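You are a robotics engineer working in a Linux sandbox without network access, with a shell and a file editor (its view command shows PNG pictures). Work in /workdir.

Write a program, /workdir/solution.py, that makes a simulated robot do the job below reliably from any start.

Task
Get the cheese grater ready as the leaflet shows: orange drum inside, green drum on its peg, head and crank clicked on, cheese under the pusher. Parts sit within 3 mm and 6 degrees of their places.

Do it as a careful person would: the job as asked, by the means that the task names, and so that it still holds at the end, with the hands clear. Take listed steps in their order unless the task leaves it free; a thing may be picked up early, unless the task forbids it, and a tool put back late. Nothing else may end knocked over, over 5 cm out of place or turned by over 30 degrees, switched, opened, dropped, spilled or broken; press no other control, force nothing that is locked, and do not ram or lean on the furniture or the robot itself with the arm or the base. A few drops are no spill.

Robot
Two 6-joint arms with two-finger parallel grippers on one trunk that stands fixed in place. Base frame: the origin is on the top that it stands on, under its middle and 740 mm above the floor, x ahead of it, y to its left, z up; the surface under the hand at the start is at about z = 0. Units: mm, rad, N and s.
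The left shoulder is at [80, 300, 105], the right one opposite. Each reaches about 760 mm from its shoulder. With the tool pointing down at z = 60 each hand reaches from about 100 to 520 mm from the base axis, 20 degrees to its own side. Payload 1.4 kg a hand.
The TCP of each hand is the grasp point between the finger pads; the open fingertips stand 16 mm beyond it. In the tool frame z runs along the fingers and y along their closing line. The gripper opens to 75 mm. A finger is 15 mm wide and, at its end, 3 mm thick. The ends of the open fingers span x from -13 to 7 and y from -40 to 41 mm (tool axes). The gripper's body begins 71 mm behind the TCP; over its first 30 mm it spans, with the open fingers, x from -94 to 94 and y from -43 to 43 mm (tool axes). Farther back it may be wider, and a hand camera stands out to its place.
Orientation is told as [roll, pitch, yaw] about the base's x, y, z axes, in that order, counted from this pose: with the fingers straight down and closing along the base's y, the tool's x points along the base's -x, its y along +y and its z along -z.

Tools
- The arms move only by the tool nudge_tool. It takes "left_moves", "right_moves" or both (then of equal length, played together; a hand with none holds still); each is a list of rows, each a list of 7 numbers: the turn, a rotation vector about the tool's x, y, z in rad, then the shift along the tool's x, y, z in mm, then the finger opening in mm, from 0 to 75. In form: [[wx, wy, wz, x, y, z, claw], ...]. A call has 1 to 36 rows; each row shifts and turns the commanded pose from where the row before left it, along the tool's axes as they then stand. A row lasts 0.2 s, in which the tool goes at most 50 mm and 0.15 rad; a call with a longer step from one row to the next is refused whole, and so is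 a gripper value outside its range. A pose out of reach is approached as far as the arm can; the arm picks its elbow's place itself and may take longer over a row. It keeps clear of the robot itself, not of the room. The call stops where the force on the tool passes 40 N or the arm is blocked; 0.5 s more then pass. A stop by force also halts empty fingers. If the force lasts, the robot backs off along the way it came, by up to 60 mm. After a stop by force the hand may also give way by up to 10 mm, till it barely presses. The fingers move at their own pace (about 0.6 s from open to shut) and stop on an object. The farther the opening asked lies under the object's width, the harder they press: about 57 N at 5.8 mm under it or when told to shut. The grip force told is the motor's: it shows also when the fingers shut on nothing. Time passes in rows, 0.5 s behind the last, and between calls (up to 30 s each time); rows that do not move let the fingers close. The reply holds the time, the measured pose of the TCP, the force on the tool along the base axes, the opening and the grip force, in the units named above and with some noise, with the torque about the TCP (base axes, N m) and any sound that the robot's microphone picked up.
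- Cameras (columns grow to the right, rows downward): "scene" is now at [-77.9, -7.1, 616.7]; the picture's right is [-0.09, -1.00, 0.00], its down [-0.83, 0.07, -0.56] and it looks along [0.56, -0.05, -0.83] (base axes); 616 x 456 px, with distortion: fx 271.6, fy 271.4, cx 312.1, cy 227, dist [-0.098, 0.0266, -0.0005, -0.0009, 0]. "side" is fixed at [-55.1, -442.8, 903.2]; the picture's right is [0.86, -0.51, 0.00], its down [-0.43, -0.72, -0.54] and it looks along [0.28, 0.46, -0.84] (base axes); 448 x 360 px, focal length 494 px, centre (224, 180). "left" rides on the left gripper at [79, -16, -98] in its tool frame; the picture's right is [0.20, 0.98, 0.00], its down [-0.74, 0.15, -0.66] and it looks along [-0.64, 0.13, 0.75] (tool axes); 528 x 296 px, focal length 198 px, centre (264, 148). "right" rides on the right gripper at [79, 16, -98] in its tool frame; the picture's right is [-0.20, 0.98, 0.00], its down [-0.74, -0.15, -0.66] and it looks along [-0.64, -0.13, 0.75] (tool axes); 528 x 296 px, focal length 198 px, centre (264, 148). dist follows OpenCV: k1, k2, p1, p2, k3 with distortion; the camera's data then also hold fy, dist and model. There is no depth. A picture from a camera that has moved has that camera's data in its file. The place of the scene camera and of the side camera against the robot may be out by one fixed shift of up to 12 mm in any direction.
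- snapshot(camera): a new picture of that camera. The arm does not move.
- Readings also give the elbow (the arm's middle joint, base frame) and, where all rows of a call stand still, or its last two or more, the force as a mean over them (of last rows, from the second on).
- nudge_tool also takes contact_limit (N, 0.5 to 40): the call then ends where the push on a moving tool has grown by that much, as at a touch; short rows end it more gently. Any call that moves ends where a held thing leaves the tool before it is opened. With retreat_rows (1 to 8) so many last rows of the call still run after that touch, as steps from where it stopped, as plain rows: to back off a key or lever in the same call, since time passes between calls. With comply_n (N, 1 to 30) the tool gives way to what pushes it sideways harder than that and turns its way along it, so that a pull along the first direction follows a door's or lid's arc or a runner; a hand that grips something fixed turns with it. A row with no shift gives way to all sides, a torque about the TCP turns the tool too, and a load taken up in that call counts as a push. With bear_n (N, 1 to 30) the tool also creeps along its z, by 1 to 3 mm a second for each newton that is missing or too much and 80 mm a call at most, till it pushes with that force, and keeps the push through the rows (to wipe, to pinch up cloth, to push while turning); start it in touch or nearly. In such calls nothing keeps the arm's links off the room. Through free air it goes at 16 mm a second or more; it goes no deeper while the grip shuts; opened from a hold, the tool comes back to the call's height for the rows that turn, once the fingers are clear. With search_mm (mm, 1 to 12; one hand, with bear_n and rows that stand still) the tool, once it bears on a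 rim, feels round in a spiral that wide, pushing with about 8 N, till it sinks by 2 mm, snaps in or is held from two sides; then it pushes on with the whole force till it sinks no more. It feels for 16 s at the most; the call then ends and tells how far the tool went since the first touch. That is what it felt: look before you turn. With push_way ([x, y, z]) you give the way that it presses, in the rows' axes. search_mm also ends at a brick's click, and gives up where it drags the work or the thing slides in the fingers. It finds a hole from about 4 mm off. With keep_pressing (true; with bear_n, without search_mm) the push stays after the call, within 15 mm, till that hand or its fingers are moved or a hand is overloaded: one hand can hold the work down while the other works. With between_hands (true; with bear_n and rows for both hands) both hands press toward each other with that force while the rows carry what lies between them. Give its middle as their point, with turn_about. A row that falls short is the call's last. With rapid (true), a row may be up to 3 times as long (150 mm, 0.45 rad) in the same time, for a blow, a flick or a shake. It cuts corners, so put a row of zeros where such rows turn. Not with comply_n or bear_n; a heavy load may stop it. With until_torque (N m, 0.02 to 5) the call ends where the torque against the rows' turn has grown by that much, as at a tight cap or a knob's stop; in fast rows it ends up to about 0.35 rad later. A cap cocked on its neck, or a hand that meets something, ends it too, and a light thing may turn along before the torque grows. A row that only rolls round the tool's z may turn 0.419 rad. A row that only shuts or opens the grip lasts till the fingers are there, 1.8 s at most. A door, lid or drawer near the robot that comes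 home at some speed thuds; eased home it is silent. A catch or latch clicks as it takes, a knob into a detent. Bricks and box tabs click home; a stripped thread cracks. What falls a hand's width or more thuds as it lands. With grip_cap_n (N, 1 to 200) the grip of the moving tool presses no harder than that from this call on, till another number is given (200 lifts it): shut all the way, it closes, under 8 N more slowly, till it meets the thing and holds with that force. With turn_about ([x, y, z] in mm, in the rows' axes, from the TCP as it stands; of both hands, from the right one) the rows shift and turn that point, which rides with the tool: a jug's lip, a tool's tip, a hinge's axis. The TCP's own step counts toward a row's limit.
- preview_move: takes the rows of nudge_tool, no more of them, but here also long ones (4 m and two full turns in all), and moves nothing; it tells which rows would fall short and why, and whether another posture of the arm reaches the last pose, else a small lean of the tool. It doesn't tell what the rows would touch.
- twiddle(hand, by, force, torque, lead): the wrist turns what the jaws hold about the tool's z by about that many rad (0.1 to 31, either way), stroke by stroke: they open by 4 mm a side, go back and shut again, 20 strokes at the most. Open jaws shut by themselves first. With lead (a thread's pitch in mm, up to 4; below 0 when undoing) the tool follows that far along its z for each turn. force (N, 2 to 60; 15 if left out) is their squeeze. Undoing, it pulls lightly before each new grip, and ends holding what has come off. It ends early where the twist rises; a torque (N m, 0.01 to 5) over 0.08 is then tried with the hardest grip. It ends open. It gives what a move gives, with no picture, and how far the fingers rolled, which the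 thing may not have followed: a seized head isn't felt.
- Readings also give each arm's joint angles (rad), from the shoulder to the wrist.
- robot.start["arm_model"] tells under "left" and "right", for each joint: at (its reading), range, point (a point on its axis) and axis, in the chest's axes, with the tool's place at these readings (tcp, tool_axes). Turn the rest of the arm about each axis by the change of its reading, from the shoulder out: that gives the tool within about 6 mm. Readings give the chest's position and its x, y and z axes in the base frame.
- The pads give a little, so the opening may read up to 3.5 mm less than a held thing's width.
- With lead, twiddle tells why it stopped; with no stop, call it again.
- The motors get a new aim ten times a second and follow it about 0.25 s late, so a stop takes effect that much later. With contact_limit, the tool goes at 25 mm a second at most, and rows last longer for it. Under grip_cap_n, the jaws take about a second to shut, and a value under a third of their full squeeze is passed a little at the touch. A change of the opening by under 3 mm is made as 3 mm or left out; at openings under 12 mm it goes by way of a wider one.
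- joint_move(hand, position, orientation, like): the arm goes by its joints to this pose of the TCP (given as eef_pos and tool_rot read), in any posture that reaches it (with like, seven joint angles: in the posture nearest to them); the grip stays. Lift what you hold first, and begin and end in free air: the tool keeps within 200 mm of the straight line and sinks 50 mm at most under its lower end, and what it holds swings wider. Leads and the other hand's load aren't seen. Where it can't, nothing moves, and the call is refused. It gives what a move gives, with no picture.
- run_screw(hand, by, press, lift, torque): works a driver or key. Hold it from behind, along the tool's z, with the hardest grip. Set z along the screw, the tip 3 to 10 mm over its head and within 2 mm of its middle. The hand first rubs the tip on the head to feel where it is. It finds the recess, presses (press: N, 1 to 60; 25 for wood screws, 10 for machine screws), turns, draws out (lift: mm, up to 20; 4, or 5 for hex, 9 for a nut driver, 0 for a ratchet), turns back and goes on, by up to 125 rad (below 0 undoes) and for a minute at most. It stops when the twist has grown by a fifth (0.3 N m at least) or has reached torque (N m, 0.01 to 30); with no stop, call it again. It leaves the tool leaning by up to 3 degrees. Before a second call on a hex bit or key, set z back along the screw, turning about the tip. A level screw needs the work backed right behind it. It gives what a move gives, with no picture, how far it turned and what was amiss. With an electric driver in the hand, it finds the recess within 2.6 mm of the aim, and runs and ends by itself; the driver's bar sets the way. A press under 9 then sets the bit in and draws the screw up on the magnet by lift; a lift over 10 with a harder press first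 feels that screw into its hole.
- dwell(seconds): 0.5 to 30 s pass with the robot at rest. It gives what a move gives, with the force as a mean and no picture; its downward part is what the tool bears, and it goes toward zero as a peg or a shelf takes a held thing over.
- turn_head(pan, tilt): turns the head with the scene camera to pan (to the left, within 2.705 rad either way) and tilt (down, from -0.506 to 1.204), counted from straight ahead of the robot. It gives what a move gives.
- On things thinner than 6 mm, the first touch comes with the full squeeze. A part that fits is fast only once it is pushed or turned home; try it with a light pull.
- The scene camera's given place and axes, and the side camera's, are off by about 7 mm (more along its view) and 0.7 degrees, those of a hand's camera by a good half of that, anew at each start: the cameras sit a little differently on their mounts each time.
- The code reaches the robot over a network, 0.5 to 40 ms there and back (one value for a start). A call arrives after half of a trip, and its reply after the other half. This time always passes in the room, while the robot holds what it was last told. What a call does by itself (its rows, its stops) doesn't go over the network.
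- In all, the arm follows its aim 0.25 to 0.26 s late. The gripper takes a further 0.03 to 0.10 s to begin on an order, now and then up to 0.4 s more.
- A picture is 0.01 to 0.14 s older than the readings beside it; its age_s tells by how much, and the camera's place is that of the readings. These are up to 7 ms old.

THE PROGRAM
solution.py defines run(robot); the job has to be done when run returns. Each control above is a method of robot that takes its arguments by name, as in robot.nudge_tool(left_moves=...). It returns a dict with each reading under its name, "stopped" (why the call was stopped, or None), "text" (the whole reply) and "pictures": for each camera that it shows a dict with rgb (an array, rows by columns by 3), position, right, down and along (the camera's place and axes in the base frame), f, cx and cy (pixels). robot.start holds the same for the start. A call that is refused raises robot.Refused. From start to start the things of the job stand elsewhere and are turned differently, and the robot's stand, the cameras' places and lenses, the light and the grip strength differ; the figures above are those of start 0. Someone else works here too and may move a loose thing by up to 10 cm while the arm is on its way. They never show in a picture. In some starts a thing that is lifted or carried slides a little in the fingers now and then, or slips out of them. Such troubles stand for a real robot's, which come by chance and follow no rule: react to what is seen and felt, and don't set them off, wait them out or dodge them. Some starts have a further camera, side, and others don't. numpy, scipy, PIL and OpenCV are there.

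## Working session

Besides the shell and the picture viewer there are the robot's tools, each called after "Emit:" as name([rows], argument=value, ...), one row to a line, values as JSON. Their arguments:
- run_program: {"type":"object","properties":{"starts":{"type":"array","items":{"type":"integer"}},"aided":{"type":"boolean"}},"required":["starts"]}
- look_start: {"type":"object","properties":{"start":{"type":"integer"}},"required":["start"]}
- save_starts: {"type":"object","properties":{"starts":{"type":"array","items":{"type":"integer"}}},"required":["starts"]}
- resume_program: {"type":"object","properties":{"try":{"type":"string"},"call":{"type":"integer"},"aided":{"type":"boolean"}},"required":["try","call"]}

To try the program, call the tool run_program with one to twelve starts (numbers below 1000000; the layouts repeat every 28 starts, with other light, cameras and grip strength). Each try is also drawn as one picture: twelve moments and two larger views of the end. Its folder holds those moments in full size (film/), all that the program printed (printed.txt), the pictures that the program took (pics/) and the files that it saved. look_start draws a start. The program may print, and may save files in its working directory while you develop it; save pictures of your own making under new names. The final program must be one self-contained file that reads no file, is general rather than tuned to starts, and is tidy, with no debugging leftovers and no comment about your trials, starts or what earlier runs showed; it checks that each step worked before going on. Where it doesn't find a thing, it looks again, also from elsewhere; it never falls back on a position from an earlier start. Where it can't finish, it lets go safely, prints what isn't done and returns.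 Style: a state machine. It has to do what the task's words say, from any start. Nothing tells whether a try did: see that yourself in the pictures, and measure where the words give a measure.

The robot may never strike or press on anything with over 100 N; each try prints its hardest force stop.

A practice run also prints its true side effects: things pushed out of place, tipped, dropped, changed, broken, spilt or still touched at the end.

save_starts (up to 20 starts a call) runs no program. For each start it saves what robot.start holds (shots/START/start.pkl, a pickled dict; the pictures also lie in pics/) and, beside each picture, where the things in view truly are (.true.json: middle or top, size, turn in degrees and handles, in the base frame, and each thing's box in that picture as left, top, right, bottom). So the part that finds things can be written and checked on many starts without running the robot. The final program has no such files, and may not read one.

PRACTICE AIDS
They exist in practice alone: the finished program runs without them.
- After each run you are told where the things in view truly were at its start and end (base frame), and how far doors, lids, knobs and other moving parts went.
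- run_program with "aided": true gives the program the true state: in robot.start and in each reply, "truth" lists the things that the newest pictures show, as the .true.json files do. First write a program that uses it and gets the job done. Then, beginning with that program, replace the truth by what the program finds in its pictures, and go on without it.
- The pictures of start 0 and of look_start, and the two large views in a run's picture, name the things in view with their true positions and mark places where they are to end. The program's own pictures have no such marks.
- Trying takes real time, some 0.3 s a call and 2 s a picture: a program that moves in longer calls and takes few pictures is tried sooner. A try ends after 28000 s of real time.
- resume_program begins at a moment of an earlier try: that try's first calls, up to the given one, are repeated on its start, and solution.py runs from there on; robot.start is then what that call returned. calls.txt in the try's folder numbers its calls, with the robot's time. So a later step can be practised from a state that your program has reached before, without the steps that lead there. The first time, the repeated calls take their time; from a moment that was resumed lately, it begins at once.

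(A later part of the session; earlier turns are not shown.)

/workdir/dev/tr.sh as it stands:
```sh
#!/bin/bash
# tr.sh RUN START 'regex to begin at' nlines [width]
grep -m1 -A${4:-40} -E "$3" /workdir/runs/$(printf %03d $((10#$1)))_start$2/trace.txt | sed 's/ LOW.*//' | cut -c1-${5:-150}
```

Emit:
run_program(starts=[12,22,28,30,32,33,35,36,38,41,51,55], aided=true)

```text
start 12: the program ran to its end; ended at 1252 s after 672 calls; force stops 0; side effects: none; picture: runs/027_start12/film.png
truly, at the start (base frame, mm): grater stand middle [191.0, -60.0, 63.0], turned 173.0 degrees; catch cup middle [418.0, 66.0, 41.0], turned -24.0 degrees; coarse drum middle [222.0, 372.0, 73.0], turned 162.0 degrees; fine drum middle [442.0, -139.0, 73.0], turned -10.0 degrees; cheddar cube middle [406.0, -269.0, 30.0], turned -151.0 degrees; food pusher middle [410.0, 485.0, 21.0], turned 163.0 degrees; grater head middle [302.0, 115.0, 83.0], turned 5.0 degrees; grater crank middle [243.0, -220.0, 35.0], turned -178.0 degrees; short beech board middle [335.0, 75.0, 6.0], turned -90.0 degrees; cheese grater leaflet middle [595.0, 34.0, 133.0], turned -89.0 degrees; green napkin middle [424.0, -660.0, 17.0], its own corners [[508.0, -719.0, 3.0], [439.0, -671.0, 1.0], [324.0, -587.0, 1.0], [425.0, -709.0, 40.0]], 19% lying open; red napkin middle [179.0, -669.0, 19.0], its own corners [[229.0, -734.0, 1.0], [243.0, -616.0, 2.0], [156.0, -545.0, 1.0], [120.0, -793.0, 1.0]], 32% lying open
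truly, at the end (base frame, mm): grater stand middle [313.0, -27.0, 66.0], turned -102.0 degrees; catch cup middle [289.0, 28.0, 59.0], turned -56.0 degrees; fine drum middle [357.0, -73.0, 91.0], turned 1.0 degrees; food pusher middle [414.0, 483.0, 21.0], turned 162.0 degrees; grater head middle [272.0, -52.0, 168.0], turned -103.0 degrees; grater crank middle [256.0, -119.0, 124.0], turned -26.0 degrees; short beech board middle [335.0, 75.0, 6.0], turned -90.0 degrees; red napkin middle [179.0, -669.0, 19.0], its own corners [[229.0, -734.0, 1.0], [243.0, -616.0, 2.0], [156.0, -545.0, 1.0], [120.0, -793.0, 1.0]], 32% lying open
fit: stopped in row 13 (right hand): the held thing left the tool; the commanded pose is now the measured one
take: stopped in row 9 (right hand): the held thing left the tool; the commanded pose is now the measured one
take: the fingers missed the pusher
take: the fingers missed the pusher
take: the fingers missed the pusher
take: the fingers missed the pusher
Not done: pusher
calls 673 clock 1252 cpu 159

start 22: the program ran to its end; ended at 700 s after 422 calls; force stops 0; side effects: none; picture: runs/027_start22/film.png
truly, at the start (base frame, mm): grater stand middle [203.0, 30.0, 64.0], turned -79.0 degrees; catch cup middle [399.0, 265.0, 41.0], turned -89.0 degrees; coarse drum middle [165.0, 512.0, 28.0], turned 10.0 degrees; fine drum middle [441.0, -92.0, 73.0], turned -131.0 degrees; cheddar cube middle [446.0, -264.0, 30.0], turned -106.0 degrees; food pusher middle [192.0, 263.0, 44.0], turned 120.0 degrees; grater head middle [464.0, 401.0, 83.0], turned 79.0 degrees; grater crank middle [327.0, -131.0, 35.0], turned -7.0 degrees; short beech board middle [334.0, 73.0, 6.0], turned -89.0 degrees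; cheese grater leaflet middle [612.0, 92.0, 133.0], turned -90.0 degrees; long beech board middle [305.0, 75.0, -154.0], turned -90.0 degrees; green napkin middle [424.0, -660.0, 17.0], its own corners [[508.0, -719.0, 3.0], [439.0, -671.0, 1.0], [324.0, -587.0, 1.0], [425.0, -709.0, 40.0]], 19% lying open; red napkin middle [179.0, -669.0, 19.0], its own corners [[229.0, -734.0, 1.0], [243.0, -616.0, 2.0], [156.0, -545.0, 1.0], [120.0, -793.0, 1.0]], 32% lying open
truly, at the end (base frame, mm): grater stand middle [316.0, 21.0, 66.0], turned -104.0 degrees; catch cup middle [293.0, 76.0, 59.0], turned -138.0 degrees; coarse drum middle [274.0, -6.0, 156.0], turned 168.0 degrees; fine drum middle [359.0, -25.0, 91.0], turned -116.0 degrees; cheddar cube middle [276.0, -12.0, 201.0], turned -14.0 degrees; food pusher middle [275.0, -13.0, 251.0], turned 76.0 degrees; grater head middle [275.0, -5.0, 168.0], turned -104.0 degrees; grater crank middle [258.0, -73.0, 123.0], turned 78.0 degrees; short beech board middle [334.0, 73.0, 6.0], turned -89.0 degrees; red napkin middle [179.0, -669.0, 19.0], its own corners [[229.0, -734.0, 1.0], [243.0, -616.0, 2.0], [156.0, -545.0, 1.0], [120.0, -793.0, 1.0]], 32% lying open
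The grater is ready.
calls 423 clock 700 cpu 98

start 28: the program ran to its end; ended at 1075 s after 640 calls; force stops 0; side effects: none; picture: runs/027_start28/film.png
truly, at the start (base frame, mm): grater stand middle [312.0, -101.0, 66.0], turned -89.0 degrees; catch cup middle [372.0, 94.0, 41.0], turned -171.0 degrees; coarse drum middle [111.0, 163.0, 28.0], turned -92.0 degrees; fine drum middle [411.0, -242.0, 73.0], turned -91.0 degrees; cheddar cube middle [153.0, -139.0, 18.0], turned -12.0 degrees; food pusher middle [365.0, 246.0, 44.0], turned 110.0 degrees; grater head middle [270.0, 95.0, 83.0], turned -89.0 degrees; grater crank middle [204.0, -303.0, 35.0], turned -27.0 degrees; short beech board middle [332.0, -101.0, 6.0], turned -89.0 degrees; cheese grater leaflet middle [613.0, -153.0, 133.0], turned -88.0 degrees
truly, at the end (base frame, mm): grater stand middle [301.0, 79.0, 66.0], turned -101.0 degrees; catch cup middle [275.0, 132.0, 59.0], turned 167.0 degrees; coarse drum middle [261.0, 54.0, 156.0], turned 169.0 degrees; fine drum middle [346.0, 35.0, 91.0], turned 45.0 degrees; cheddar cube middle [260.0, 48.0, 200.0], turned 169.0 degrees; food pusher middle [261.0, 45.0, 250.0], turned 79.0 degrees; grater head middle [260.0, 53.0, 168.0], turned -101.0 degrees; grater crank middle [241.0, -12.0, 125.0], turned 168.0 degrees; short beech board middle [332.0, -101.0, 6.0], turned -89.0 degrees
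take: the pusher is not where it was
The grater is ready.
calls 641 clock 1076 cpu 159

start 30: the program ran to its end; ended at 1571 s after 1165 calls; force stops 0; side effects: none; picture: runs/027_start30/film.png
truly, at the start (base frame, mm): grater stand middle [264.0, -143.0, 66.0], turned 115.0 degrees; catch cup middle [398.0, 42.0, 41.0], turned -93.0 degrees; coarse drum middle [209.0, 187.0, 73.0], turned 77.0 degrees; fine drum middle [404.0, -335.0, 73.0], turned 35.0 degrees; cheddar cube middle [335.0, -485.0, 30.0], turned 85.0 degrees; food pusher middle [135.0, 46.0, 21.0], turned -83.0 degrees; grater head middle [294.0, 78.0, 83.0], turned -58.0 degrees; grater crank middle [239.0, -331.0, 35.0], turned 90.0 degrees; short beech board middle [319.0, -145.0, 6.0], turned -93.0 degrees; cheese grater leaflet middle [596.0, -154.0, 133.0], turned -90.0 degrees
truly, at the end (base frame, mm): grater stand middle [326.0, 51.0, 66.0], turned -121.0 degrees; catch cup middle [320.0, 110.0, 59.0], turned -146.0 degrees; coarse drum middle [365.0, -210.0, 40.0], turned -93.0 degrees; fine drum middle [354.0, -6.0, 91.0], turned 62.0 degrees; cheddar cube middle [335.0, -485.0, 30.0], turned 85.0 degrees; food pusher middle [135.0, 46.0, 21.0], turned -83.0 degrees; grater head middle [278.0, 41.0, 168.0], turned -120.0 degrees; grater crank middle [238.0, -331.0, 35.0], turned 90.0 degrees; short beech board middle [319.0, -144.0, 6.0], turned -93.0 degrees
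set_aside: stopped in row 7 (right hand): the held thing left the tool; the commanded pose is now the measured one
fit: the head is not where it was
release: the orange drum is not where it was
fit: a pose is out of the left arm's reach
fit: a pose is out of the left arm's reach
Not done: orange drum, crank, cheese, pusher
calls 1166 clock 1571 cpu 252

start 32: the program ran to its end; ended at 842 s after 525 calls; force stops 0; side effects: none; picture: runs/027_start32/film.png
truly, at the start (base frame, mm): grater stand middle [181.0, -105.0, 63.0], turned 106.0 degrees; catch cup middle [399.0, 62.0, 41.0], turned 98.0 degrees; coarse drum middle [256.0, 217.0, 73.0], turned -72.0 degrees; fine drum middle [352.0, -311.0, 73.0], turned 144.0 degrees; cheddar cube middle [354.0, -470.0, 30.0], turned 16.0 degrees; food pusher middle [435.0, 225.0, 44.0], turned 169.0 degrees; grater head middle [218.0, 73.0, 83.0], turned -90.0 degrees; grater crank middle [272.0, -464.0, 35.0], turned -81.0 degrees; short beech board middle [329.0, -123.0, 6.0], turned -88.0 degrees; cheese grater leaflet middle [604.0, -139.0, 133.0], turned -92.0 degrees
truly, at the end (base frame, mm): grater stand middle [325.0, 2.0, 66.0], turned -102.0 degrees; catch cup middle [301.0, 57.0, 59.0], turned 108.0 degrees; coarse drum middle [283.0, -24.0, 155.0], turned 169.0 degrees; fine drum middle [369.0, -42.0, 91.0], turned 175.0 degrees; cheddar cube middle [281.0, -29.0, 200.0], turned 79.0 degrees; food pusher middle [281.0, -31.0, 250.0], turned 79.0 degrees; grater head middle [283.0, -23.0, 168.0], turned -102.0 degrees; grater crank middle [269.0, -92.0, 123.0], turned 82.0 degrees; short beech board middle [329.0, -123.0, 6.0], turned -88.0 degrees
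take: the stand is not where it was
The grater is ready.
calls 526 clock 842 cpu 131

start 33: the program ran to its end; ended at 803 s after 471 calls; force stops 0; side effects: none; picture: runs/027_start33/film.png
truly, at the start (base frame, mm): grater stand middle [206.0, -83.0, 64.0], turned 0.0 degrees; catch cup middle [383.0, 127.0, 41.0], turned -89.0 degrees; coarse drum middle [199.0, 221.0, 73.0], turned -74.0 degrees; fine drum middle [351.0, -219.0, 73.0], turned 89.0 degrees; cheddar cube middle [254.0, -398.0, 30.0], turned 25.0 degrees; food pusher middle [343.0, 272.0, 44.0], turned 32.0 degrees; grater head middle [277.0, 80.0, 83.0], turned -86.0 degrees; grater crank middle [192.0, -257.0, 35.0], turned -9.0 degrees; short beech board middle [317.0, -64.0, 6.0], turned -89.0 degrees; cheese grater leaflet middle [602.0, -88.0, 133.0], turned -87.0 degrees
truly, at the end (base frame, mm): grater stand middle [296.0, -28.0, 66.0], turned -103.0 degrees; catch cup middle [273.0, 27.0, 59.0], turned -101.0 degrees; fine drum middle [340.0, -74.0, 91.0], turned 119.0 degrees; cheddar cube middle [251.0, -58.0, 200.0], turned 167.0 degrees; food pusher middle [251.0, -59.0, 250.0], turned -103.0 degrees; grater head middle [254.0, -52.0, 168.0], turned -103.0 degrees; grater crank middle [239.0, -120.0, 124.0], turned 133.0 degrees; short beech board middle [317.0, -64.0, 6.0], turned -89.0 degrees
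The grater is ready.
calls 472 clock 802 cpu 124

start 35: the program ran to its end; ended at 1065 s after 623 calls; force stops 0; side effects: none; picture: runs/027_start35/film.png
truly, at the start (base frame, mm): grater stand middle [152.0, -135.0, 63.0], turned 3.0 degrees; catch cup middle [372.0, -53.0, 41.0], turned -13.0 degrees; coarse drum middle [158.0, 209.0, 73.0], turned 91.0 degrees; fine drum middle [355.0, -192.0, 73.0], turned 54.0 degrees; cheddar cube middle [250.0, -264.0, 30.0], turned 33.0 degrees; food pusher middle [246.0, 46.0, 44.0], turned 3.0 degrees; grater head middle [152.0, 113.0, 83.0], turned 73.0 degrees; grater crank middle [160.0, -384.0, 35.0], turned 19.0 degrees; short beech board middle [279.0, -89.0, 6.0], turned -88.0 degrees; cheese grater leaflet middle [567.0, -84.0, 133.0], turned -89.0 degrees
truly, at the end (base frame, mm): grater stand middle [282.0, -28.0, 66.0], turned -103.0 degrees; catch cup middle [259.0, 27.0, 59.0], turned -14.0 degrees; coarse drum middle [240.0, -53.0, 155.0], turned 166.0 degrees; fine drum middle [326.0, -74.0, 91.0], turned 82.0 degrees; cheddar cube middle [237.0, -59.0, 200.0], turned 166.0 degrees; food pusher middle [237.0, -59.0, 250.0], turned 76.0 degrees; grater head middle [240.0, -52.0, 168.0], turned -104.0 degrees; grater crank middle [222.0, -120.0, 124.0], turned 165.0 degrees; short beech board middle [279.0, -89.0, 6.0], turned -88.0 degrees
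take: the pusher is not where it was
set_aside: a pose is out of the right arm's reach
The grater is ready.
calls 624 clock 1066 cpu 151

start 36: the program ran to its end; ended at 845 s after 491 calls; force stops 0; side effects: none; picture: runs/027_start36/film.png
truly, at the start (base frame, mm): grater stand middle [223.0, -158.0, 66.0], turned 91.0 degrees; catch cup middle [353.0, 28.0, 41.0], turned -92.0 degrees; coarse drum middle [270.0, 176.0, 73.0], turned 160.0 degrees; fine drum middle [334.0, -338.0, 73.0], turned -102.0 degrees; cheddar cube middle [289.0, -538.0, 25.0], turned -140.0 degrees; food pusher middle [244.0, 67.0, 44.0], turned -79.0 degrees; grater head middle [537.0, 148.0, 43.0], turned 116.0 degrees; grater crank middle [228.0, -343.0, 35.0], turned -65.0 degrees; short beech board middle [277.0, -159.0, 6.0], turned -92.0 degrees; cheese grater leaflet middle [547.0, -178.0, 133.0], turned -91.0 degrees
truly, at the end (base frame, mm): grater stand middle [282.0, -29.0, 66.0], turned -103.0 degrees; catch cup middle [258.0, 26.0, 59.0], turned -93.0 degrees; coarse drum middle [240.0, -55.0, 155.0], turned -14.0 degrees; fine drum middle [325.0, -76.0, 91.0], turned -57.0 degrees; cheddar cube middle [239.0, -59.0, 200.0], turned -14.0 degrees; food pusher middle [239.0, -61.0, 250.0], turned -104.0 degrees; grater head middle [240.0, -54.0, 168.0], turned -104.0 degrees; grater crank middle [223.0, -122.0, 123.0], turned 36.0 degrees; short beech board middle [276.0, -160.0, 6.0], turned -92.0 degrees; cheese grater leaflet middle [547.0, -178.0, 133.0], turned -91.0 degrees
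The grater is ready.
calls 492 clock 845 cpu 124

start 38: the program ran to its end; ended at 751 s after 455 calls; force stops 0; side effects: none; picture: runs/027_start38/film.png
truly, at the start (base frame, mm): grater stand middle [230.0, -100.0, 66.0], turned -121.0 degrees; catch cup middle [379.0, 119.0, 41.0], turned -88.0 degrees; coarse drum middle [221.0, 212.0, 73.0], turned -171.0 degrees; fine drum middle [423.0, -249.0, 73.0], turned 41.0 degrees; cheddar cube middle [462.0, -346.0, 30.0], turned 171.0 degrees; food pusher middle [436.0, 241.0, 44.0], turned -64.0 degrees; grater head middle [181.0, 117.0, 83.0], turned 92.0 degrees; grater crank middle [183.0, -302.0, 35.0], turned 11.0 degrees; short beech board middle [315.0, -74.0, 6.0], turned -88.0 degrees; cheese grater leaflet middle [598.0, -55.0, 133.0], turned -91.0 degrees
truly, at the end (base frame, mm): grater stand middle [317.0, -52.0, 66.0], turned -103.0 degrees; catch cup middle [294.0, 3.0, 59.0], turned -114.0 degrees; coarse drum middle [275.0, -78.0, 155.0], turned -13.0 degrees; fine drum middle [361.0, -96.0, 91.0], turned 71.0 degrees; cheddar cube middle [274.0, -82.0, 200.0], turned -102.0 degrees; food pusher middle [273.0, -84.0, 250.0], turned -102.0 degrees; grater head middle [276.0, -76.0, 168.0], turned -102.0 degrees; grater crank middle [260.0, -145.0, 123.0], turned 116.0 degrees; short beech board middle [316.0, -74.0, 6.0], turned -88.0 degrees
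The grater is ready.
calls 456 clock 751 cpu 116

start 41: the program ran to its end; ended at 750 s after 477 calls; force stops 0; side effects: none; picture: runs/027_start41/film.png
truly, at the start (base frame, mm): grater stand middle [296.0, -148.0, 66.0], turned -89.0 degrees; catch cup middle [354.0, 61.0, 41.0], turned 103.0 degrees; coarse drum middle [275.0, 172.0, 73.0], turned 126.0 degrees; fine drum middle [361.0, -344.0, 73.0], turned -93.0 degrees; cheddar cube middle [366.0, -467.0, 30.0], turned 99.0 degrees; food pusher middle [416.0, 279.0, 21.0], turned -3.0 degrees; grater head middle [187.0, 6.0, 83.0], turned -12.0 degrees; grater crank middle [247.0, -345.0, 35.0], turned -125.0 degrees; short beech board middle [316.0, -147.0, 6.0], turned -89.0 degrees; cheese grater leaflet middle [601.0, -185.0, 133.0], turned -85.0 degrees
truly, at the end (base frame, mm): grater stand middle [310.0, -28.0, 66.0], turned -103.0 degrees; catch cup middle [287.0, 27.0, 59.0], turned 98.0 degrees; coarse drum middle [269.0, -53.0, 155.0], turned -13.0 degrees; fine drum middle [354.0, -75.0, 91.0], turned -48.0 degrees; cheddar cube middle [269.0, -58.0, 200.0], turned 167.0 degrees; food pusher middle [270.0, -59.0, 250.0], turned -103.0 degrees; grater head middle [270.0, -53.0, 168.0], turned -103.0 degrees; grater crank middle [251.0, -120.0, 124.0], turned 171.0 degrees; short beech board middle [316.0, -147.0, 6.0], turned -89.0 degrees
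The grater is ready.
calls 478 clock 750 cpu 114

start 51: the program ran to its end; ended at 1029 s after 604 calls; force stops 0; side effects: none; picture: runs/027_start51/film.png
truly, at the start (base frame, mm): grater stand middle [239.0, -129.0, 66.0], turned 165.0 degrees; catch cup middle [351.0, 60.0, 41.0], turned 75.0 degrees; coarse drum middle [242.0, 214.0, 73.0], turned -56.0 degrees; fine drum middle [421.0, -116.0, 73.0], turned 104.0 degrees; cheddar cube middle [453.0, -385.0, 30.0], turned 86.0 degrees; food pusher middle [359.0, 185.0, 44.0], turned -120.0 degrees; grater head middle [244.0, 84.0, 83.0], turned 100.0 degrees; grater crank middle [239.0, -305.0, 35.0], turned 18.0 degrees; short beech board middle [327.0, -114.0, 6.0], turned -90.0 degrees; cheese grater leaflet middle [604.0, -177.0, 133.0], turned -88.0 degrees
truly, at the end (base frame, mm): grater stand middle [294.0, 27.0, 66.0], turned -94.0 degrees; catch cup middle [262.0, 78.0, 59.0], turned 90.0 degrees; coarse drum middle [257.0, -5.0, 155.0], turned -175.0 degrees; fine drum middle [345.0, -12.0, 91.0], turned 119.0 degrees; cheddar cube middle [257.0, -11.0, 200.0], turned 177.0 degrees; food pusher middle [258.0, -12.0, 250.0], turned -92.0 degrees; grater head middle [257.0, -4.0, 168.0], turned -93.0 degrees; grater crank middle [253.0, -74.0, 123.0], turned 138.0 degrees; short beech board middle [327.0, -115.0, 6.0], turned -90.0 degrees
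set_aside: stopped in row 4 (right hand): the held thing left the tool; the commanded pose is now the measured one
fit: stopped in row 14 (left hand): the held thing left the tool; the commanded pose is now the measured one
The grater is ready.
calls 605 clock 1029 cpu 162

start 55: the program ran to its end; ended at 875 s after 534 calls; force stops 0; side effects: none; picture: runs/027_start55/film.png
truly, at the start (base frame, mm): grater stand middle [333.0, -180.0, 66.0], turned 20.0 degrees; catch cup middle [422.0, 31.0, 41.0], turned 82.0 degrees; coarse drum middle [314.0, 43.0, 73.0], turned 73.0 degrees; fine drum middle [421.0, -387.0, 73.0], turned 25.0 degrees; cheddar cube middle [234.0, -404.0, 30.0], turned 88.0 degrees; food pusher middle [304.0, 223.0, 21.0], turned 24.0 degrees; grater head middle [206.0, 34.0, 83.0], turned -165.0 degrees; grater crank middle [222.0, -326.0, 35.0], turned 0.0 degrees; short beech board middle [335.0, -176.0, 6.0], turned -91.0 degrees; cheese grater leaflet middle [607.0, -60.0, 133.0], turned -93.0 degrees; long beech board middle [305.0, -175.0, -154.0], turned -90.0 degrees; pan grip middle [180.0, -580.0, -137.0], turned -90.0 degrees
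truly, at the end (base frame, mm): grater stand middle [329.0, 2.0, 66.0], turned -104.0 degrees; catch cup middle [306.0, 57.0, 59.0], turned 101.0 degrees; coarse drum middle [288.0, -23.0, 155.0], turned -13.0 degrees; fine drum middle [372.0, -45.0, 91.0], turned 100.0 degrees; cheddar cube middle [289.0, -28.0, 200.0], turned -8.0 degrees; food pusher middle [289.0, -30.0, 250.0], turned -103.0 degrees; grater head middle [289.0, -22.0, 168.0], turned -103.0 degrees; grater crank middle [271.0, -90.0, 124.0], turned 173.0 degrees; short beech board middle [335.0, -176.0, 6.0], turned -91.0 degrees
The grater is ready.
calls 535 clock 875 cpu 124
```

```bash
cd /workdir && cat dev/fake.out | grep -v ready | head; bash dev/tr.sh 27 12 'pusher|!!' 60 200
```

```text
  found pusher  err(-3.4 5.9 -1.1) dyaw -43.2 tilt 87.6/85
  walls [726. 688.]
CHOOSE [33] t=78 cpu=36
TAKE [33] t=78 cpu=38 head left seated=False cost 0.6 w45 at(6.2 0.0 121.7) z(0.5 0.1 -0.9)->(0.5 0.0 -0.9) (299.2 120.8 11.8)->(320.0 285.0 12.0)
  [35] head 0.79/245 err(-2.4 5.7 -0.6) dyaw 0.8 tilt 0.6/0
  [37] head 0.79/336 err(-2.4 5.6 -0.5) dyaw 0.7 tilt 0.7/0
  [39] head 0.76/342 err(-2.5 5.5 -0.5) dyaw 0.5 tilt 0.7/0
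  [40] claw left 0 -> 45.6 force 54.1
  [42] head 0.80/342 err(-2.4 5.1 -0.6) dyaw 0.1 tilt 1.3/1
SET_ASIDE [42] t=121 cpu=39
  [44] head 0.81/340 err(-3.6 5.8 -0.3) dyaw 0.3 tilt 0.4/1
  [46] head 0.80/345 err(-3.2 6.4 0.7) dyaw -0.0 tilt 0.1/1
RELEASE [47] t=128 cpu=40
  [49] claw left 49 -> 48.6 force 0.2
  [50] claw left 67 -> 66.6 force 0.0
  [53] head 0.81/325 err(-4.0 5.8 -0.2) dyaw 0.0 tilt 1.6/0
CHOOSE [53] t=133 cpu=40
TAKE [53] t=133 cpu=42 cup left seated=False cost 0.1 w4 at(42.1 -1.6 50.7) z(0.3 -0.1 -1.0)->(0.3 -0.0 -1.0) (415.8 71.9 11.3)->(425.0 195.0 12.0)
  [55] cup 0.74/223 err(-1.8 5.8 -0.5) dyaw 0.0 tilt 0.5/0
  [57] cup 0.76/256 err(-1.7 5.8 -0.4) dyaw 0.0 tilt 0.4/0
  [59] cup 0.81/260 err(-1.7 5.8 -0.3) dyaw 0.0 tilt 0.3/0
  [61] cup 0.78/263 err(-1.5 5.7 -0.2) dyaw 0.0 tilt 0.3/0
  [63] claw left 0 -> 4.8 force 54.0
  [65] cup 0.77/217 err(-0.1 5.9 -0.5) dyaw 0.0 tilt 2.4/3
SET_ASIDE [65] t=149 cpu=43
  [67] cup 0.80/225 err(-0.9 6.8 -0.8) dyaw 0.0 tilt 0.2/0
  [69] cup 0.80/223 err(-0.9 6.8 -1.4) dyaw 0.0 tilt 0.2/0
RELEASE [70] t=155 cpu=44
  [72] claw left 8 -> 7.8 force 0.0
  [73] claw left 30 -> 30.9 force 0.0
  [76] cup 0.78/269 err(-1.1 5.9 -0.3) dyaw 0.0 tilt 0.2/0
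CHOOSE [76] t=161 cpu=44
TAKE [76] t=161 cpu=47 stand right seated=False cost 1.6 w51 at(40.1 -35.3 78.0) z(0.1 -0.0 -1.0)->(0.0 0.0 -1.0) (194.9 -55.8 11.2)->(310.0 -26.0 12.0)
  [79] stand 0.90/343 err(-1.3 4.0 1.9) dyaw 0.6 tilt 5.5/6
  [81] stand 0.85/411 err(-0.3 3.2 1.4) dyaw 0.5 tilt 5.6/6
  [82] claw right 0 -> 51.3 force 54.1
  [84] stand 0.90/406 err(-0.4 3.8 1.9) dyaw 0.5 tilt 6.2/7
SET_ASIDE [84] t=179 cpu=48
  [86] stand 0.89/406 err(-0.4 3.7 1.2) dyaw 0.6 tilt 0.5/1
  [88] stand 0.89/384 err(-0.9 4.3 1.4) dyaw 0.2 tilt 1.5/1
  [90] stand 0.91/381 err(-0.7 5.3 2.0) dyaw 0.8 tilt 0.7/1
RELEASE [91] t=190 cpu=49
  [93] claw right 55 -> 55.1 force 0.0
  [94] claw right 75 -> 75.1 force 0.0
  [97] stand 0.91/461 err(-1.7 5.7 1.3) dyaw -0.1 tilt 0.4/0
CHOOSE [97] t=198 cpu=50
TAKE [97] t=198 cpu=51 cup left seated=True cost 0.0 w4 at(42.1 -1.6 50.7) z(0.3 0.0 -1.0)->(0.3 -0.1 -1.0) (423.3 195.4 12.6)->(286.7 33.4 31.6)
  [100] cup 0.78/229 err(-1.8 6.1 0.6) dyaw 0.0 tilt 0.3/0
  [102] cup 0.85/261 err(-1.8 6.2 0.6) dyaw 0.0 tilt 0.2/0
  [104] cup 0.86/258 err(-1.8 6.2 0.6) dyaw 0.0 tilt 0.2/0
  [106] cup 0.85/261 err(-1.8 6.3 0.7) dyaw 0.0 tilt 0.1/0
  [108] claw left 0 -> 3.7 force 54.4
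  [110] cup 0.78/219 err(-1.3 6.7 0.4) dyaw 0.0 tilt 4.7/5
FIT [110] t=219 cpu=53
  [114] cup 0.71/292 aside(-1.0 3.4 -0.0) out 31.8 ang 0.7 TRUE(-1.4 4.4 32.0) err(-0.9 3.9 0.4) dyaw 0.0 tilt 0.7/1
  [114] stand 0.82/394 err(-1.5 5.2 0.7) dyaw 0.1 tilt 0.2/0
    line up
  [117] cup 0.75/277 aside(-1.5 -1.3 0.0) out 19.7 ang 0.1 TRUE(-1.4 -0.6 20.0) err(-1.4 4.4 0.3) dyaw 0.0 tilt 0.3/0
  [117] stand 0.78/381 err(-1.4 5.0 0.6) dyaw 0.0 tilt 0.2/0
  [120] cup 0.76/264 aside(-2.0 -0.1 0.0) out 16.9 ang 0.2 TRUE(-1.4 0.4 17.0) err(-1.7 4.4 0.4) dyaw 0.0 tilt 0.3/0
  [120] stand 0.78/377 err(-1.2 4.9 0.6) dyaw -0.0 tilt 0.2/0
```

```bash
cd /workdir && grep -nE '^[^ ]' runs/027_start30/trace.txt | cut -c1-170 | head -90
```

```text
1:RISE [0] t=0 cpu=0
2:SURVEY [1] t=2 cpu=0
14:CHOOSE [33] t=77 cpu=35
15:TAKE [33] t=77 cpu=37 head left seated=False cost 0.5 w45 at(6.5 0.0 121.9) z(0.2 -0.3 -0.9)->(0.3 0.0 -0.9) (291.2 80.5 12.0)->(350.0 285.0 0.0)
22:SET_ASIDE [45] t=120 cpu=38
25:RELEASE [50] t=128 cpu=39
29:CHOOSE [56] t=134 cpu=40
30:TAKE [56] t=134 cpu=41 cup left seated=False cost 0.1 w4 at(42.1 -1.6 50.7) z(0.3 -0.1 -1.0)->(0.3 0.1 -1.0) (396.5 44.8 12.6)->(500.0 270.0 0.0)
37:SET_ASIDE [68] t=149 cpu=43
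40:RELEASE [73] t=157 cpu=43
44:CHOOSE [79] t=163 cpu=43
45:TAKE [79] t=163 cpu=46 stand right seated=False cost 2.9 w51 at(40.1 -35.3 78.0) z(-0.0 -0.0 -1.0)->(0.0 0.0 -1.0) (261.8 -140.3 12.9)->(310.0 0.0 12.0)
51:SET_ASIDE [89] t=182 cpu=48
55:RELEASE [97] t=197 cpu=49
59:CHOOSE [103] t=204 cpu=49
60:TAKE [103] t=204 cpu=51 cup left seated=True cost 0.1 w4 at(42.1 -1.6 50.7) z(0.3 0.2 -1.0)->(0.3 -0.1 -1.0) (501.6 270.0 0.9)->(286.4 61.6 31.6)
66:FIT [113] t=223 cpu=52
78:RELEASE [130] t=242 cpu=56
82:CHOOSE [136] t=248 cpu=56
83:TAKE [136] t=248 cpu=58 green drum right seated=True cost 0.1 w54 at(-2.1 0.0 81.6) z(0.3 -0.1 -0.9)->(0.3 0.2 -0.9) (403.6 -332.1 12.3)->(355.8 -39.0 30.9)
89:FIT [146] t=267 cpu=59
108:RELEASE [173] t=320 cpu=63
112:CHOOSE [179] t=325 cpu=63
113:TAKE [179] t=325 cpu=64 head left seated=True cost 1.2 w45 at(5.7 0.0 121.3) z(0.8 -0.0 -0.6)->(-0.2 -0.7 -0.6) (351.2 284.2 0.8)->(270.3 -18.6 98.8)
119:FIT [191] t=342 cpu=66
173:!!   [258] ROBOT None ['heard: snap']
177:RELEASE [261] t=449 cpu=76
181:CHOOSE [267] t=455 cpu=77
182:TAKE [267] t=455 cpu=80 orange drum right seated=False cost 5.9 w54 at(-5.6 0.0 78.1) z(0.8 0.5 -0.3)->(-0.2 0.4 -0.9) (208.3 190.6 15.1)->(222.6 -164.8 41.4)
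190:SET_ASIDE [282] t=477 cpu=82
191:!!   [284] ROBOT stopped in row 7 (right hand): the held thing left the tool; the commanded pose is now the measured one []
192:!! set_aside: stopped in row 7 (right hand): the held thing left the tool; the commanded pose is now the measured one
193:RECOVER [284] t=490 cpu=84
196:SURVEY [289] t=496 cpu=84
205:CHOOSE [315] t=561 cpu=94
206:TAKE [315] t=561 cpu=95 orange drum left seated=True cost 5.4 w58 at(-6.3 0.0 -1.9) z(0.6 -0.0 -0.8)->(0.1 -0.6 -0.8) (251.4 -118.4 42.3)->(285.0 39.3 157.6)
213:FIT [326] t=585 cpu=97
214:!!   [327] ROBOT None ['left hand out of reach, approached as far as the arm can: row 3 (row 3: the arm would meet the other arm; short by 6.0 mm and 0.035 rad)']
219:!! fit: the head is not where it was
220:RECOVER [336] t=603 cpu=103
221:SET_ASIDE [338] t=607 cpu=103
222:!!   [340] ROBOT None ['left hand out of reach, approached as far as the arm can: row 5 (row 5: the arm would meet the other arm; short by 5.0 mm and 0.017 rad)']
224:!!   [342] ROBOT None ['left hand out of reach, approached as far as the arm can: row 1 (row 1: the arm would meet the other arm; short by 11.0 mm and 0.0 rad)']
226:!!   [344] ROBOT None ['left hand out of reach, approached as far as the arm can: row 1 (row 1: the arm would meet the other arm; short by 8.0 mm and 0.0 rad)']
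227:RELEASE [344] t=619 cpu=104
228:!!   [345] ROBOT None ['left hand out of reach, approached as far as the arm can: row 1 (row 1: the arm would meet the other arm; short by 12.0 mm and 0.017 rad)']
229:!!   [346] ROBOT None ['heard: thud', 'heard: thud']
234:!! release: the orange drum is not where it was
235:RECOVER [354] t=624 cpu=106
236:SURVEY [355] t=626 cpu=106
245:CHOOSE [383] t=704 cpu=120
246:TAKE [383] t=704 cpu=122 orange drum right seated=False cost 5.9 w54 at(-5.9 0.0 75.0) z(0.1 -0.0 -1.0)->(0.2 -0.0 -1.0) (260.1 -134.5 42.4)->(304.5 -210.0 41.4)
251:SET_ASIDE [390] t=725 cpu=122
254:RELEASE [395] t=732 cpu=123
258:CHOOSE [401] t=737 cpu=123
259:TAKE [401] t=737 cpu=124 orange drum left seated=True cost 2.0 w58 at(6.8 0.0 -1.2) z(0.5 -0.2 -0.8)->(0.1 -0.7 -0.7) (307.2 -208.4 42.2)->(307.4 95.9 156.9)
266:!!   [415] ROBOT None ['left hand out of reach, approached as far as the arm can: row 7 (row 7: the arm would meet the other arm; short by 4.0 mm and 0.0 rad)']
268:FIT [416] t=761 cpu=126
269:!!   [417] ROBOT None ['left hand out of reach, approached as far as the arm can: row 1 (row 1: the arm would meet the other arm; short by 22.0 mm and 0.052 rad)']
270:!!   [418] ROBOT None ['left hand out of reach, approached as far as the arm can: row 1 (row 1: the arm would meet the other arm; short by 33.0 mm and 0.14 rad)']
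274:!! fit: a pose is out of the left arm's reach
275:RECOVER [421] t=770 cpu=128
276:SET_ASIDE [423] t=773 cpu=128
279:RELEASE [428] t=778 cpu=128
282:!!   [432] ROBOT None ['left hand out of reach, approached as far as the arm can: row 4 (row 4: the arm would meet the other arm; short by 11.0 mm and 0.017 rad)']
284:CHOOSE [434] t=783 cpu=128
285:TAKE [434] t=783 cpu=129 orange drum left seated=True cost 4.9 w58 at(6.8 0.0 -1.2) z(0.5 -0.2 -0.8)->(0.1 -0.7 -0.7) (305.5 -207.7 42.3)->(307.1 96.0 157.5)
291:!!   [445] ROBOT None ['left hand out of reach, approached as far as the arm can: row 7 (row 7: the arm would meet the other arm; short by 4.0 mm and 0.0 rad)']
293:FIT [446] t=800 cpu=131
294:!!   [447] ROBOT None ['left hand out of reach, approached as far as the arm can: row 1 (row 1: the arm would meet the other arm; short by 22.0 mm and 0.052 rad)']
295:!!   [448] ROBOT None ['left hand out of reach, approached as far as the arm can: row 1 (row 1: the arm would meet the other arm; short by 36.0 mm and 0.14 rad)']
299:!! fit: a pose is out of the left arm's reach
300:RECOVER [451] t=810 cpu=132
301:SET_ASIDE [453] t=813 cpu=132
304:RELEASE [458] t=818 cpu=133
307:!!   [462] ROBOT None ['left hand out of reach, approached as far as the arm can: row 4 (row 4: the arm would meet the other arm; short by 16.0 mm and 0.017 rad)']
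309:CHOOSE [464] t=823 cpu=133
310:TAKE [464] t=823 cpu=135 orange drum right seated=False cost 5.8 w54 at(-5.9 0.0 75.0) z(0.2 0.2 -1.0)->(0.2 -0.0 -1.0) (303.8 -208.5 40.4)->(304.5 -210.0 41.4)
317:SET_ASIDE [476] t=850 cpu=141
320:RELEASE [481] t=856 cpu=141
324:CHOOSE [487] t=861 cpu=142
325:TAKE [487] t=861 cpu=143 orange drum right seated=False cost 5.8 w54 at(-5.9 0.0 75.0) z(0.1 0.0 -1.0)->(0.2 -0.0 -1.0) (305.3 -204.1 42.7)->(304.5 -210.0 41.4)
330:SET_ASIDE [494] t=871 cpu=144
333:RELEASE [499] t=876 cpu=144
337:CHOOSE [505] t=882 cpu=145
338:TAKE [505] t=882 cpu=147 orange drum right seated=False cost 5.8 w54 at(-5.9 0.0 75.0) z(0.1 0.0 -1.0)->(0.2 -0.0 -1.0) (304.1 -207.8 42.8)->(304.5 -210.0 41.4)
344:SET_ASIDE [514] t=892 cpu=147
347:RELEASE [519] t=898 cpu=148
351:CHOOSE [525] t=903 cpu=148
352:TAKE [525] t=903 cpu=150 orange drum right seated=False cost 5.8 w54 at(-5.9 0.0 75.0) z(0.1 0.0 -1.0)->(0.2 -0.0 -1.0) (304.8 -209.1 43.0)->(304.5 -210.0 41.4)
```

```bash
cd /workdir && sed -n '182,300p' runs/027_start30/trace.txt | grep -v ROBOT | cut -c1-190 | head -80
```

```text
TAKE [267] t=455 cpu=80 orange drum right seated=False cost 5.9 w54 at(-5.6 0.0 78.1) z(0.8 0.5 -0.3)->(-0.2 0.4 -0.9) (208.3 190.6 15.1)->(222.6 -164.8 41.4)
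  [270] orange drum 0.70/150 err(-0.5 3.4 2.5) dyaw 0.0 tilt 0.2/0 LOW cup:0.21/79
  [272] orange drum 0.73/153 err(-1.2 2.5 2.1) dyaw 0.0 tilt 0.4/0 LOW cup:0.23/78
  [274] orange drum 0.76/237 err(-1.2 2.3 2.1) dyaw 0.0 tilt 0.4/0 LOW cup:0.38/54
  [276] orange drum 0.77/238 err(-0.5 2.5 2.1) dyaw 0.0 tilt 0.4/0 LOW cup:0.34/55
  [278] orange drum 0.73/239 err(-0.6 2.4 2.1) dyaw 0.0 tilt 0.4/0 LOW cup:0.32/53
  [280] claw right 0 -> 53.1 force 52.0
  [282] orange drum 0.77/222 err(-0.6 2.6 3.2) dyaw 0.0 tilt 0.8/0 LOW right:0.36/117
SET_ASIDE [282] t=477 cpu=82
!! set_aside: stopped in row 7 (right hand): the held thing left the tool; the commanded pose is now the measured one
RECOVER [284] t=490 cpu=84
  [287] claw right 58 -> 58.6 force 0.0
  [288] claw right 75 -> 74.6 force 0.1
SURVEY [289] t=496 cpu=84
  [315] orange drum 0.15/746 err(-29.0 -48.8 47.2) dyaw 0.0 tilt 88.9/91
  [315] crank 0.85/322 err(-0.1 1.9 1.1) dyaw 0.1 tilt 0.3/0
  [315] head 0.86/1278 aside(-0.1 0.0 0.0) out -0.9 ang 1.0 TRUE(1.4 -0.2 0.1) err(-0.4 2.8 0.5) dyaw -0.2 tilt 0.5/0
  [315] cup 0.78/627 aside(-0.2 -0.5 -0.0) out 0.3 ang 0.2 TRUE(0.6 -0.6 0.0) err(0.2 3.3 1.9) dyaw 0.0 tilt 0.4/0
  [315] green drum 0.67/777 aside(-0.1 0.1 0.0) out 0.2 ang 0.1 TRUE(0.4 0.5 0.5) err(0.1 2.5 0.9) dyaw 0.0 tilt 0.2/0
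  [315] pusher 0.77/227 err(-0.7 2.4 1.7) dyaw 0.1 tilt 85.3/85
  [315] cheese 0.81/109 err(1.6 1.4 0.4) dyaw -0.1 tilt 0.1/0
  [315] stand 0.89/774 err(0.7 3.0 1.4) dyaw -0.2 tilt 0.3/0
CHOOSE [315] t=561 cpu=94
TAKE [315] t=561 cpu=95 orange drum left seated=True cost 5.4 w58 at(-6.3 0.0 -1.9) z(0.6 -0.0 -0.8)->(0.1 -0.6 -0.8) (251.4 -118.4 42.3)->(285.0 39.3 157.6)
  [317] orange drum 0.65/217 err(0.1 2.2 0.7) dyaw 0.0 tilt 91.4/91
  [319] orange drum 0.72/261 err(0.1 2.3 0.7) dyaw 0.0 tilt 91.6/91 LOW left:0.37/138
  [321] orange drum 0.74/263 err(0.1 2.3 0.6) dyaw 0.0 tilt 91.8/91 LOW left:0.37/138
  [323] orange drum 0.64/272 err(0.0 2.3 0.6) dyaw 0.0 tilt 91.9/91 LOW left:0.37/138
  [324] claw left 0 -> 57.0 force 52.3
  [326] orange drum 0.69/226 err(2.6 3.0 -2.1) dyaw 0.0 tilt 93.7/91
FIT [326] t=585 cpu=97
  [332] orange drum 0.46/329 err(-1.7 -4.1 -5.7) dyaw 0.0 tilt 87.1/81 LOW stand:0.20/132 green drum:0.15/69 cup:0.11/284
  [332] head 0.33/192 aside(-0.0 -0.1 -0.0) out -0.6 ang 0.6 TRUE(-0.8 1.0 0.1) err(-6.4 -60.2 0.9) dyaw 17.2 tilt 0.5/1
  [336] orange drum 0.51/343 err(-1.7 -4.1 -5.8) dyaw 0.0 tilt 87.3/81 LOW stand:0.17/173 green drum:0.21/170 cup:0.09/285
  [336] head 0.35/241 aside(0.0 -0.0 -0.0) out -0.6 ang 0.6 TRUE(-0.8 1.0 0.1) err(-6.5 -60.0 0.9) dyaw 17.2 tilt 0.4/1
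!! fit: the head is not where it was
RECOVER [336] t=603 cpu=103
SET_ASIDE [338] t=607 cpu=103
  [341] orange drum 0.64/214 err(5.2 4.1 -5.1) dyaw 0.0 tilt 85.4/79 LOW stand:0.16/69 green drum:0.16/70 head:0.19/238
  [343] orange drum 0.65/214 err(5.2 3.0 -4.4) dyaw 0.0 tilt 84.9/79 LOW stand:0.15/69 green drum:0.17/71 head:0.18/237
RELEASE [344] t=619 cpu=104
  [346] claw left 62 -> 62.4 force 0.0
  [347] claw left 75 -> 74.9 force 0.0
  [350] orange drum 0.09/395 err(22.7 25.3 96.2) dyaw 0.0 tilt 84.9/91 LOW stand:0.21/164 green drum:0.17/71 head:0.23/350 cup:0.01/168
  [354] orange drum 0.10/459 err(22.6 25.3 96.1) dyaw 0.0 tilt 84.9/91 LOW stand:0.20/207 green drum:0.16/119 head:0.21/353 cup:0.02/170
!! release: the orange drum is not where it was
RECOVER [354] t=624 cpu=106
SURVEY [355] t=626 cpu=106
  [383] orange drum 0.09/773 err(22.6 25.4 96.1) dyaw 0.0 tilt 84.9/91
  [383] crank 0.84/314 err(-0.4 1.9 1.2) dyaw -0.0 tilt 0.5/0
  [383] head 0.23/1243 aside(0.0 -0.0 -0.0) out -0.6 ang 0.6 TRUE(-0.8 1.0 0.1) err(-6.5 -59.9 0.8) dyaw 17.2 tilt 0.3/1
  [383] cup 0.07/649 aside(-0.1 -0.5 -0.0) out 0.1 ang 0.1 TRUE(-0.5 -0.6 0.0) err(-32.1 -48.6 1.8) dyaw 0.0 tilt 0.4/0
  [383] green drum 0.13/691 aside(-0.0 0.1 0.0) out 0.2 ang 0.1 TRUE(0.6 0.5 0.5) err(3.0 -32.2 0.8) dyaw 0.0 tilt 0.2/0
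  [383] pusher 0.77/223 err(-0.7 2.4 1.6) dyaw 0.1 tilt 85.5/85
  [383] cheese 0.80/111 err(1.2 1.7 0.4) dyaw -0.0 tilt 0.3/0
  [383] stand 0.19/739 err(-13.5 -43.7 1.4) dyaw 18.9 tilt 0.3/0
CHOOSE [383] t=704 cpu=120
TAKE [383] t=704 cpu=122 orange drum right seated=False cost 5.9 w54 at(-5.9 0.0 75.0) z(0.1 -0.0 -1.0)->(0.2 -0.0 -1.0) (260.1 -134.5 42.4)->(304.5 -210.0 41.4)
  [385] orange drum 0.77/160 err(0.2 2.2 1.2) dyaw 0.0 tilt 91.5/91
  [387] orange drum 0.72/282 err(0.2 1.9 1.4) dyaw 0.0 tilt 91.6/91 LOW right:0.38/152
  [388] claw right 0 -> 52.8 force 51.8
  [390] orange drum 0.74/262 err(-0.1 2.1 1.3) dyaw 0.0 tilt 91.2/91 LOW right:0.37/120
SET_ASIDE [390] t=725 cpu=122
  [392] orange drum 0.72/259 err(0.7 1.1 0.8) dyaw 0.0 tilt 91.8/92
  [394] orange drum 0.64/259 err(-0.3 2.6 1.5) dyaw 0.0 tilt 90.8/91
RELEASE [395] t=732 cpu=123
  [397] claw right 58 -> 58.6 force 0.1
  [398] claw right 75 -> 74.6 force 0.0
  [401] orange drum 0.73/167 err(0.7 2.4 2.0) dyaw 0.0 tilt 91.1/91
CHOOSE [401] t=737 cpu=123
TAKE [401] t=737 cpu=124 orange drum left seated=True cost 2.0 w58 at(6.8 0.0 -1.2) z(0.5 -0.2 -0.8)->(0.1 -0.7 -0.7) (307.2 -208.4 42.2)->(307.4 95.9 156.9)
  [405] orange drum 0.61/145 err(0.1 2.6 2.6) dyaw 0.0 tilt 91.0/91
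  [407] orange drum 0.69/145 err(0.1 2.7 2.5) dyaw 0.0 tilt 91.0/91
  [409] orange drum 0.76/134 err(0.2 2.6 2.2) dyaw 0.0 tilt 91.1/91
  [411] orange drum 0.77/134 err(0.2 2.6 2.1) dyaw 0.0 tilt 91.1/91
  [413] orange drum 0.76/135 err(0.3 2.5 1.9) dyaw 0.0 tilt 91.1/91 LOW board:0.35/46
  [414] claw left 0 -> 57.0 force 51.4
  [416] orange drum 0.82/128 err(0.4 2.8 1.6) dyaw 0.0 tilt 91.4/91
FIT [416] t=761 cpu=126
  [421] orange drum 0.79/128 err(-0.3 1.5 0.1) dyaw 0.0 tilt 92.0/91
```

```bash
cd /workdir && grep -n 'pusher' runs/027_start12/trace.txt | cut -c1-170 | head -50; cat dev/tr.sh
```

```text
12:  found pusher  err(-3.4 5.9 -1.1) dyaw -43.2 tilt 87.6/85
236:  [366] pusher 0.77/197 err(-3.5 5.5 -0.4) dyaw -59.2 tilt 86.3/85
334:  [497] pusher 0.79/197 err(-3.7 5.6 -0.6) dyaw -58.1 tilt 86.4/85
363:TAKE [535] t=935 cpu=133 pusher left seated=True cost 2.9 w46 at(-4.0 0.0 58.0) z(-0.0 0.1 -1.0)->(-0.2 -1.0 -0.0) (397.4 459.7 18.3)->(269.2 -55.5 218.6)
364:  [538] pusher 0.65/98 err(-3.5 5.6 -0.9) dyaw -62.6 tilt 86.1/85
365:  [540] pusher 0.61/157 err(-3.5 5.6 -1.1) dyaw -68.4 tilt 85.7/85
367:!! take: the fingers missed the pusher
378:  [577] pusher 0.75/204 err(-4.2 6.9 -0.7) dyaw -51.5 tilt 85.7/85
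381:TAKE [577] t=1033 cpu=142 pusher left seated=True cost 6.1 w46 at(-3.9 0.0 58.7) z(-0.1 -0.1 -1.0)->(-0.2 -1.0 -0.2) (397.7 459.1 17.9)->(269.1 -54.6 218.5)
382:  [579] pusher 0.54/80 err(-4.0 6.7 -0.8) dyaw -48.5 tilt 85.3/85
383:  [581] pusher 0.54/149 err(-3.7 6.5 -1.2) dyaw -62.0 tilt 84.9/85
384:  [583] pusher 0.55/154 err(-3.5 6.5 -1.0) dyaw -65.1 tilt 85.1/85
386:!! take: the fingers missed the pusher
397:  [620] pusher 0.75/197 err(-4.1 6.6 -1.1) dyaw -52.8 tilt 86.0/85
400:TAKE [620] t=1132 cpu=150 pusher left seated=False cost 7.1 w38 at(-5.2 0.0 29.0) z(0.1 0.5 -0.8)->(0.3 0.5 -0.8) (399.5 458.9 17.6)->(289.0 242.3 33.4)
401:  [622] pusher 0.53/100 err(-3.7 6.6 -1.6) dyaw -48.5 tilt 85.9/85
402:  [624] pusher 0.48/130 err(-3.2 6.7 -1.7) dyaw -47.8 tilt 85.8/85
404:!! take: the fingers missed the pusher
415:  [661] pusher 0.79/196 err(-3.2 6.4 -1.3) dyaw -42.7 tilt 86.1/85
418:TAKE [661] t=1225 cpu=158 pusher left seated=False cost 7.8 w46 at(-3.9 0.0 57.3) z(0.0 0.2 -1.0)->(0.0 0.3 -1.0) (402.2 458.4 17.5)->(305.0 238.0 33.4)
419:  [663] pusher 0.58/94 err(-2.8 6.5 -1.8) dyaw -61.8 tilt 85.9/85
420:  [665] pusher 0.56/170 err(-2.9 6.6 -1.9) dyaw -73.5 tilt 86.0/85
422:!! take: the fingers missed the pusher
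428:!! Not done: pusher
435:  END pusher  err(-2.9 6.6 -1.9) dyaw -73.5 tilt 86.0/85
#!/bin/bash
# tr.sh RUN START 'regex to begin at' nlines [width]
grep -m1 -A${4:-40} -E "$3" /workdir/runs/$(printf %03d $((10#$1)))_start$2/trace.txt | sed 's/ LOW.*//' | cut -c1-${5:-150}
```

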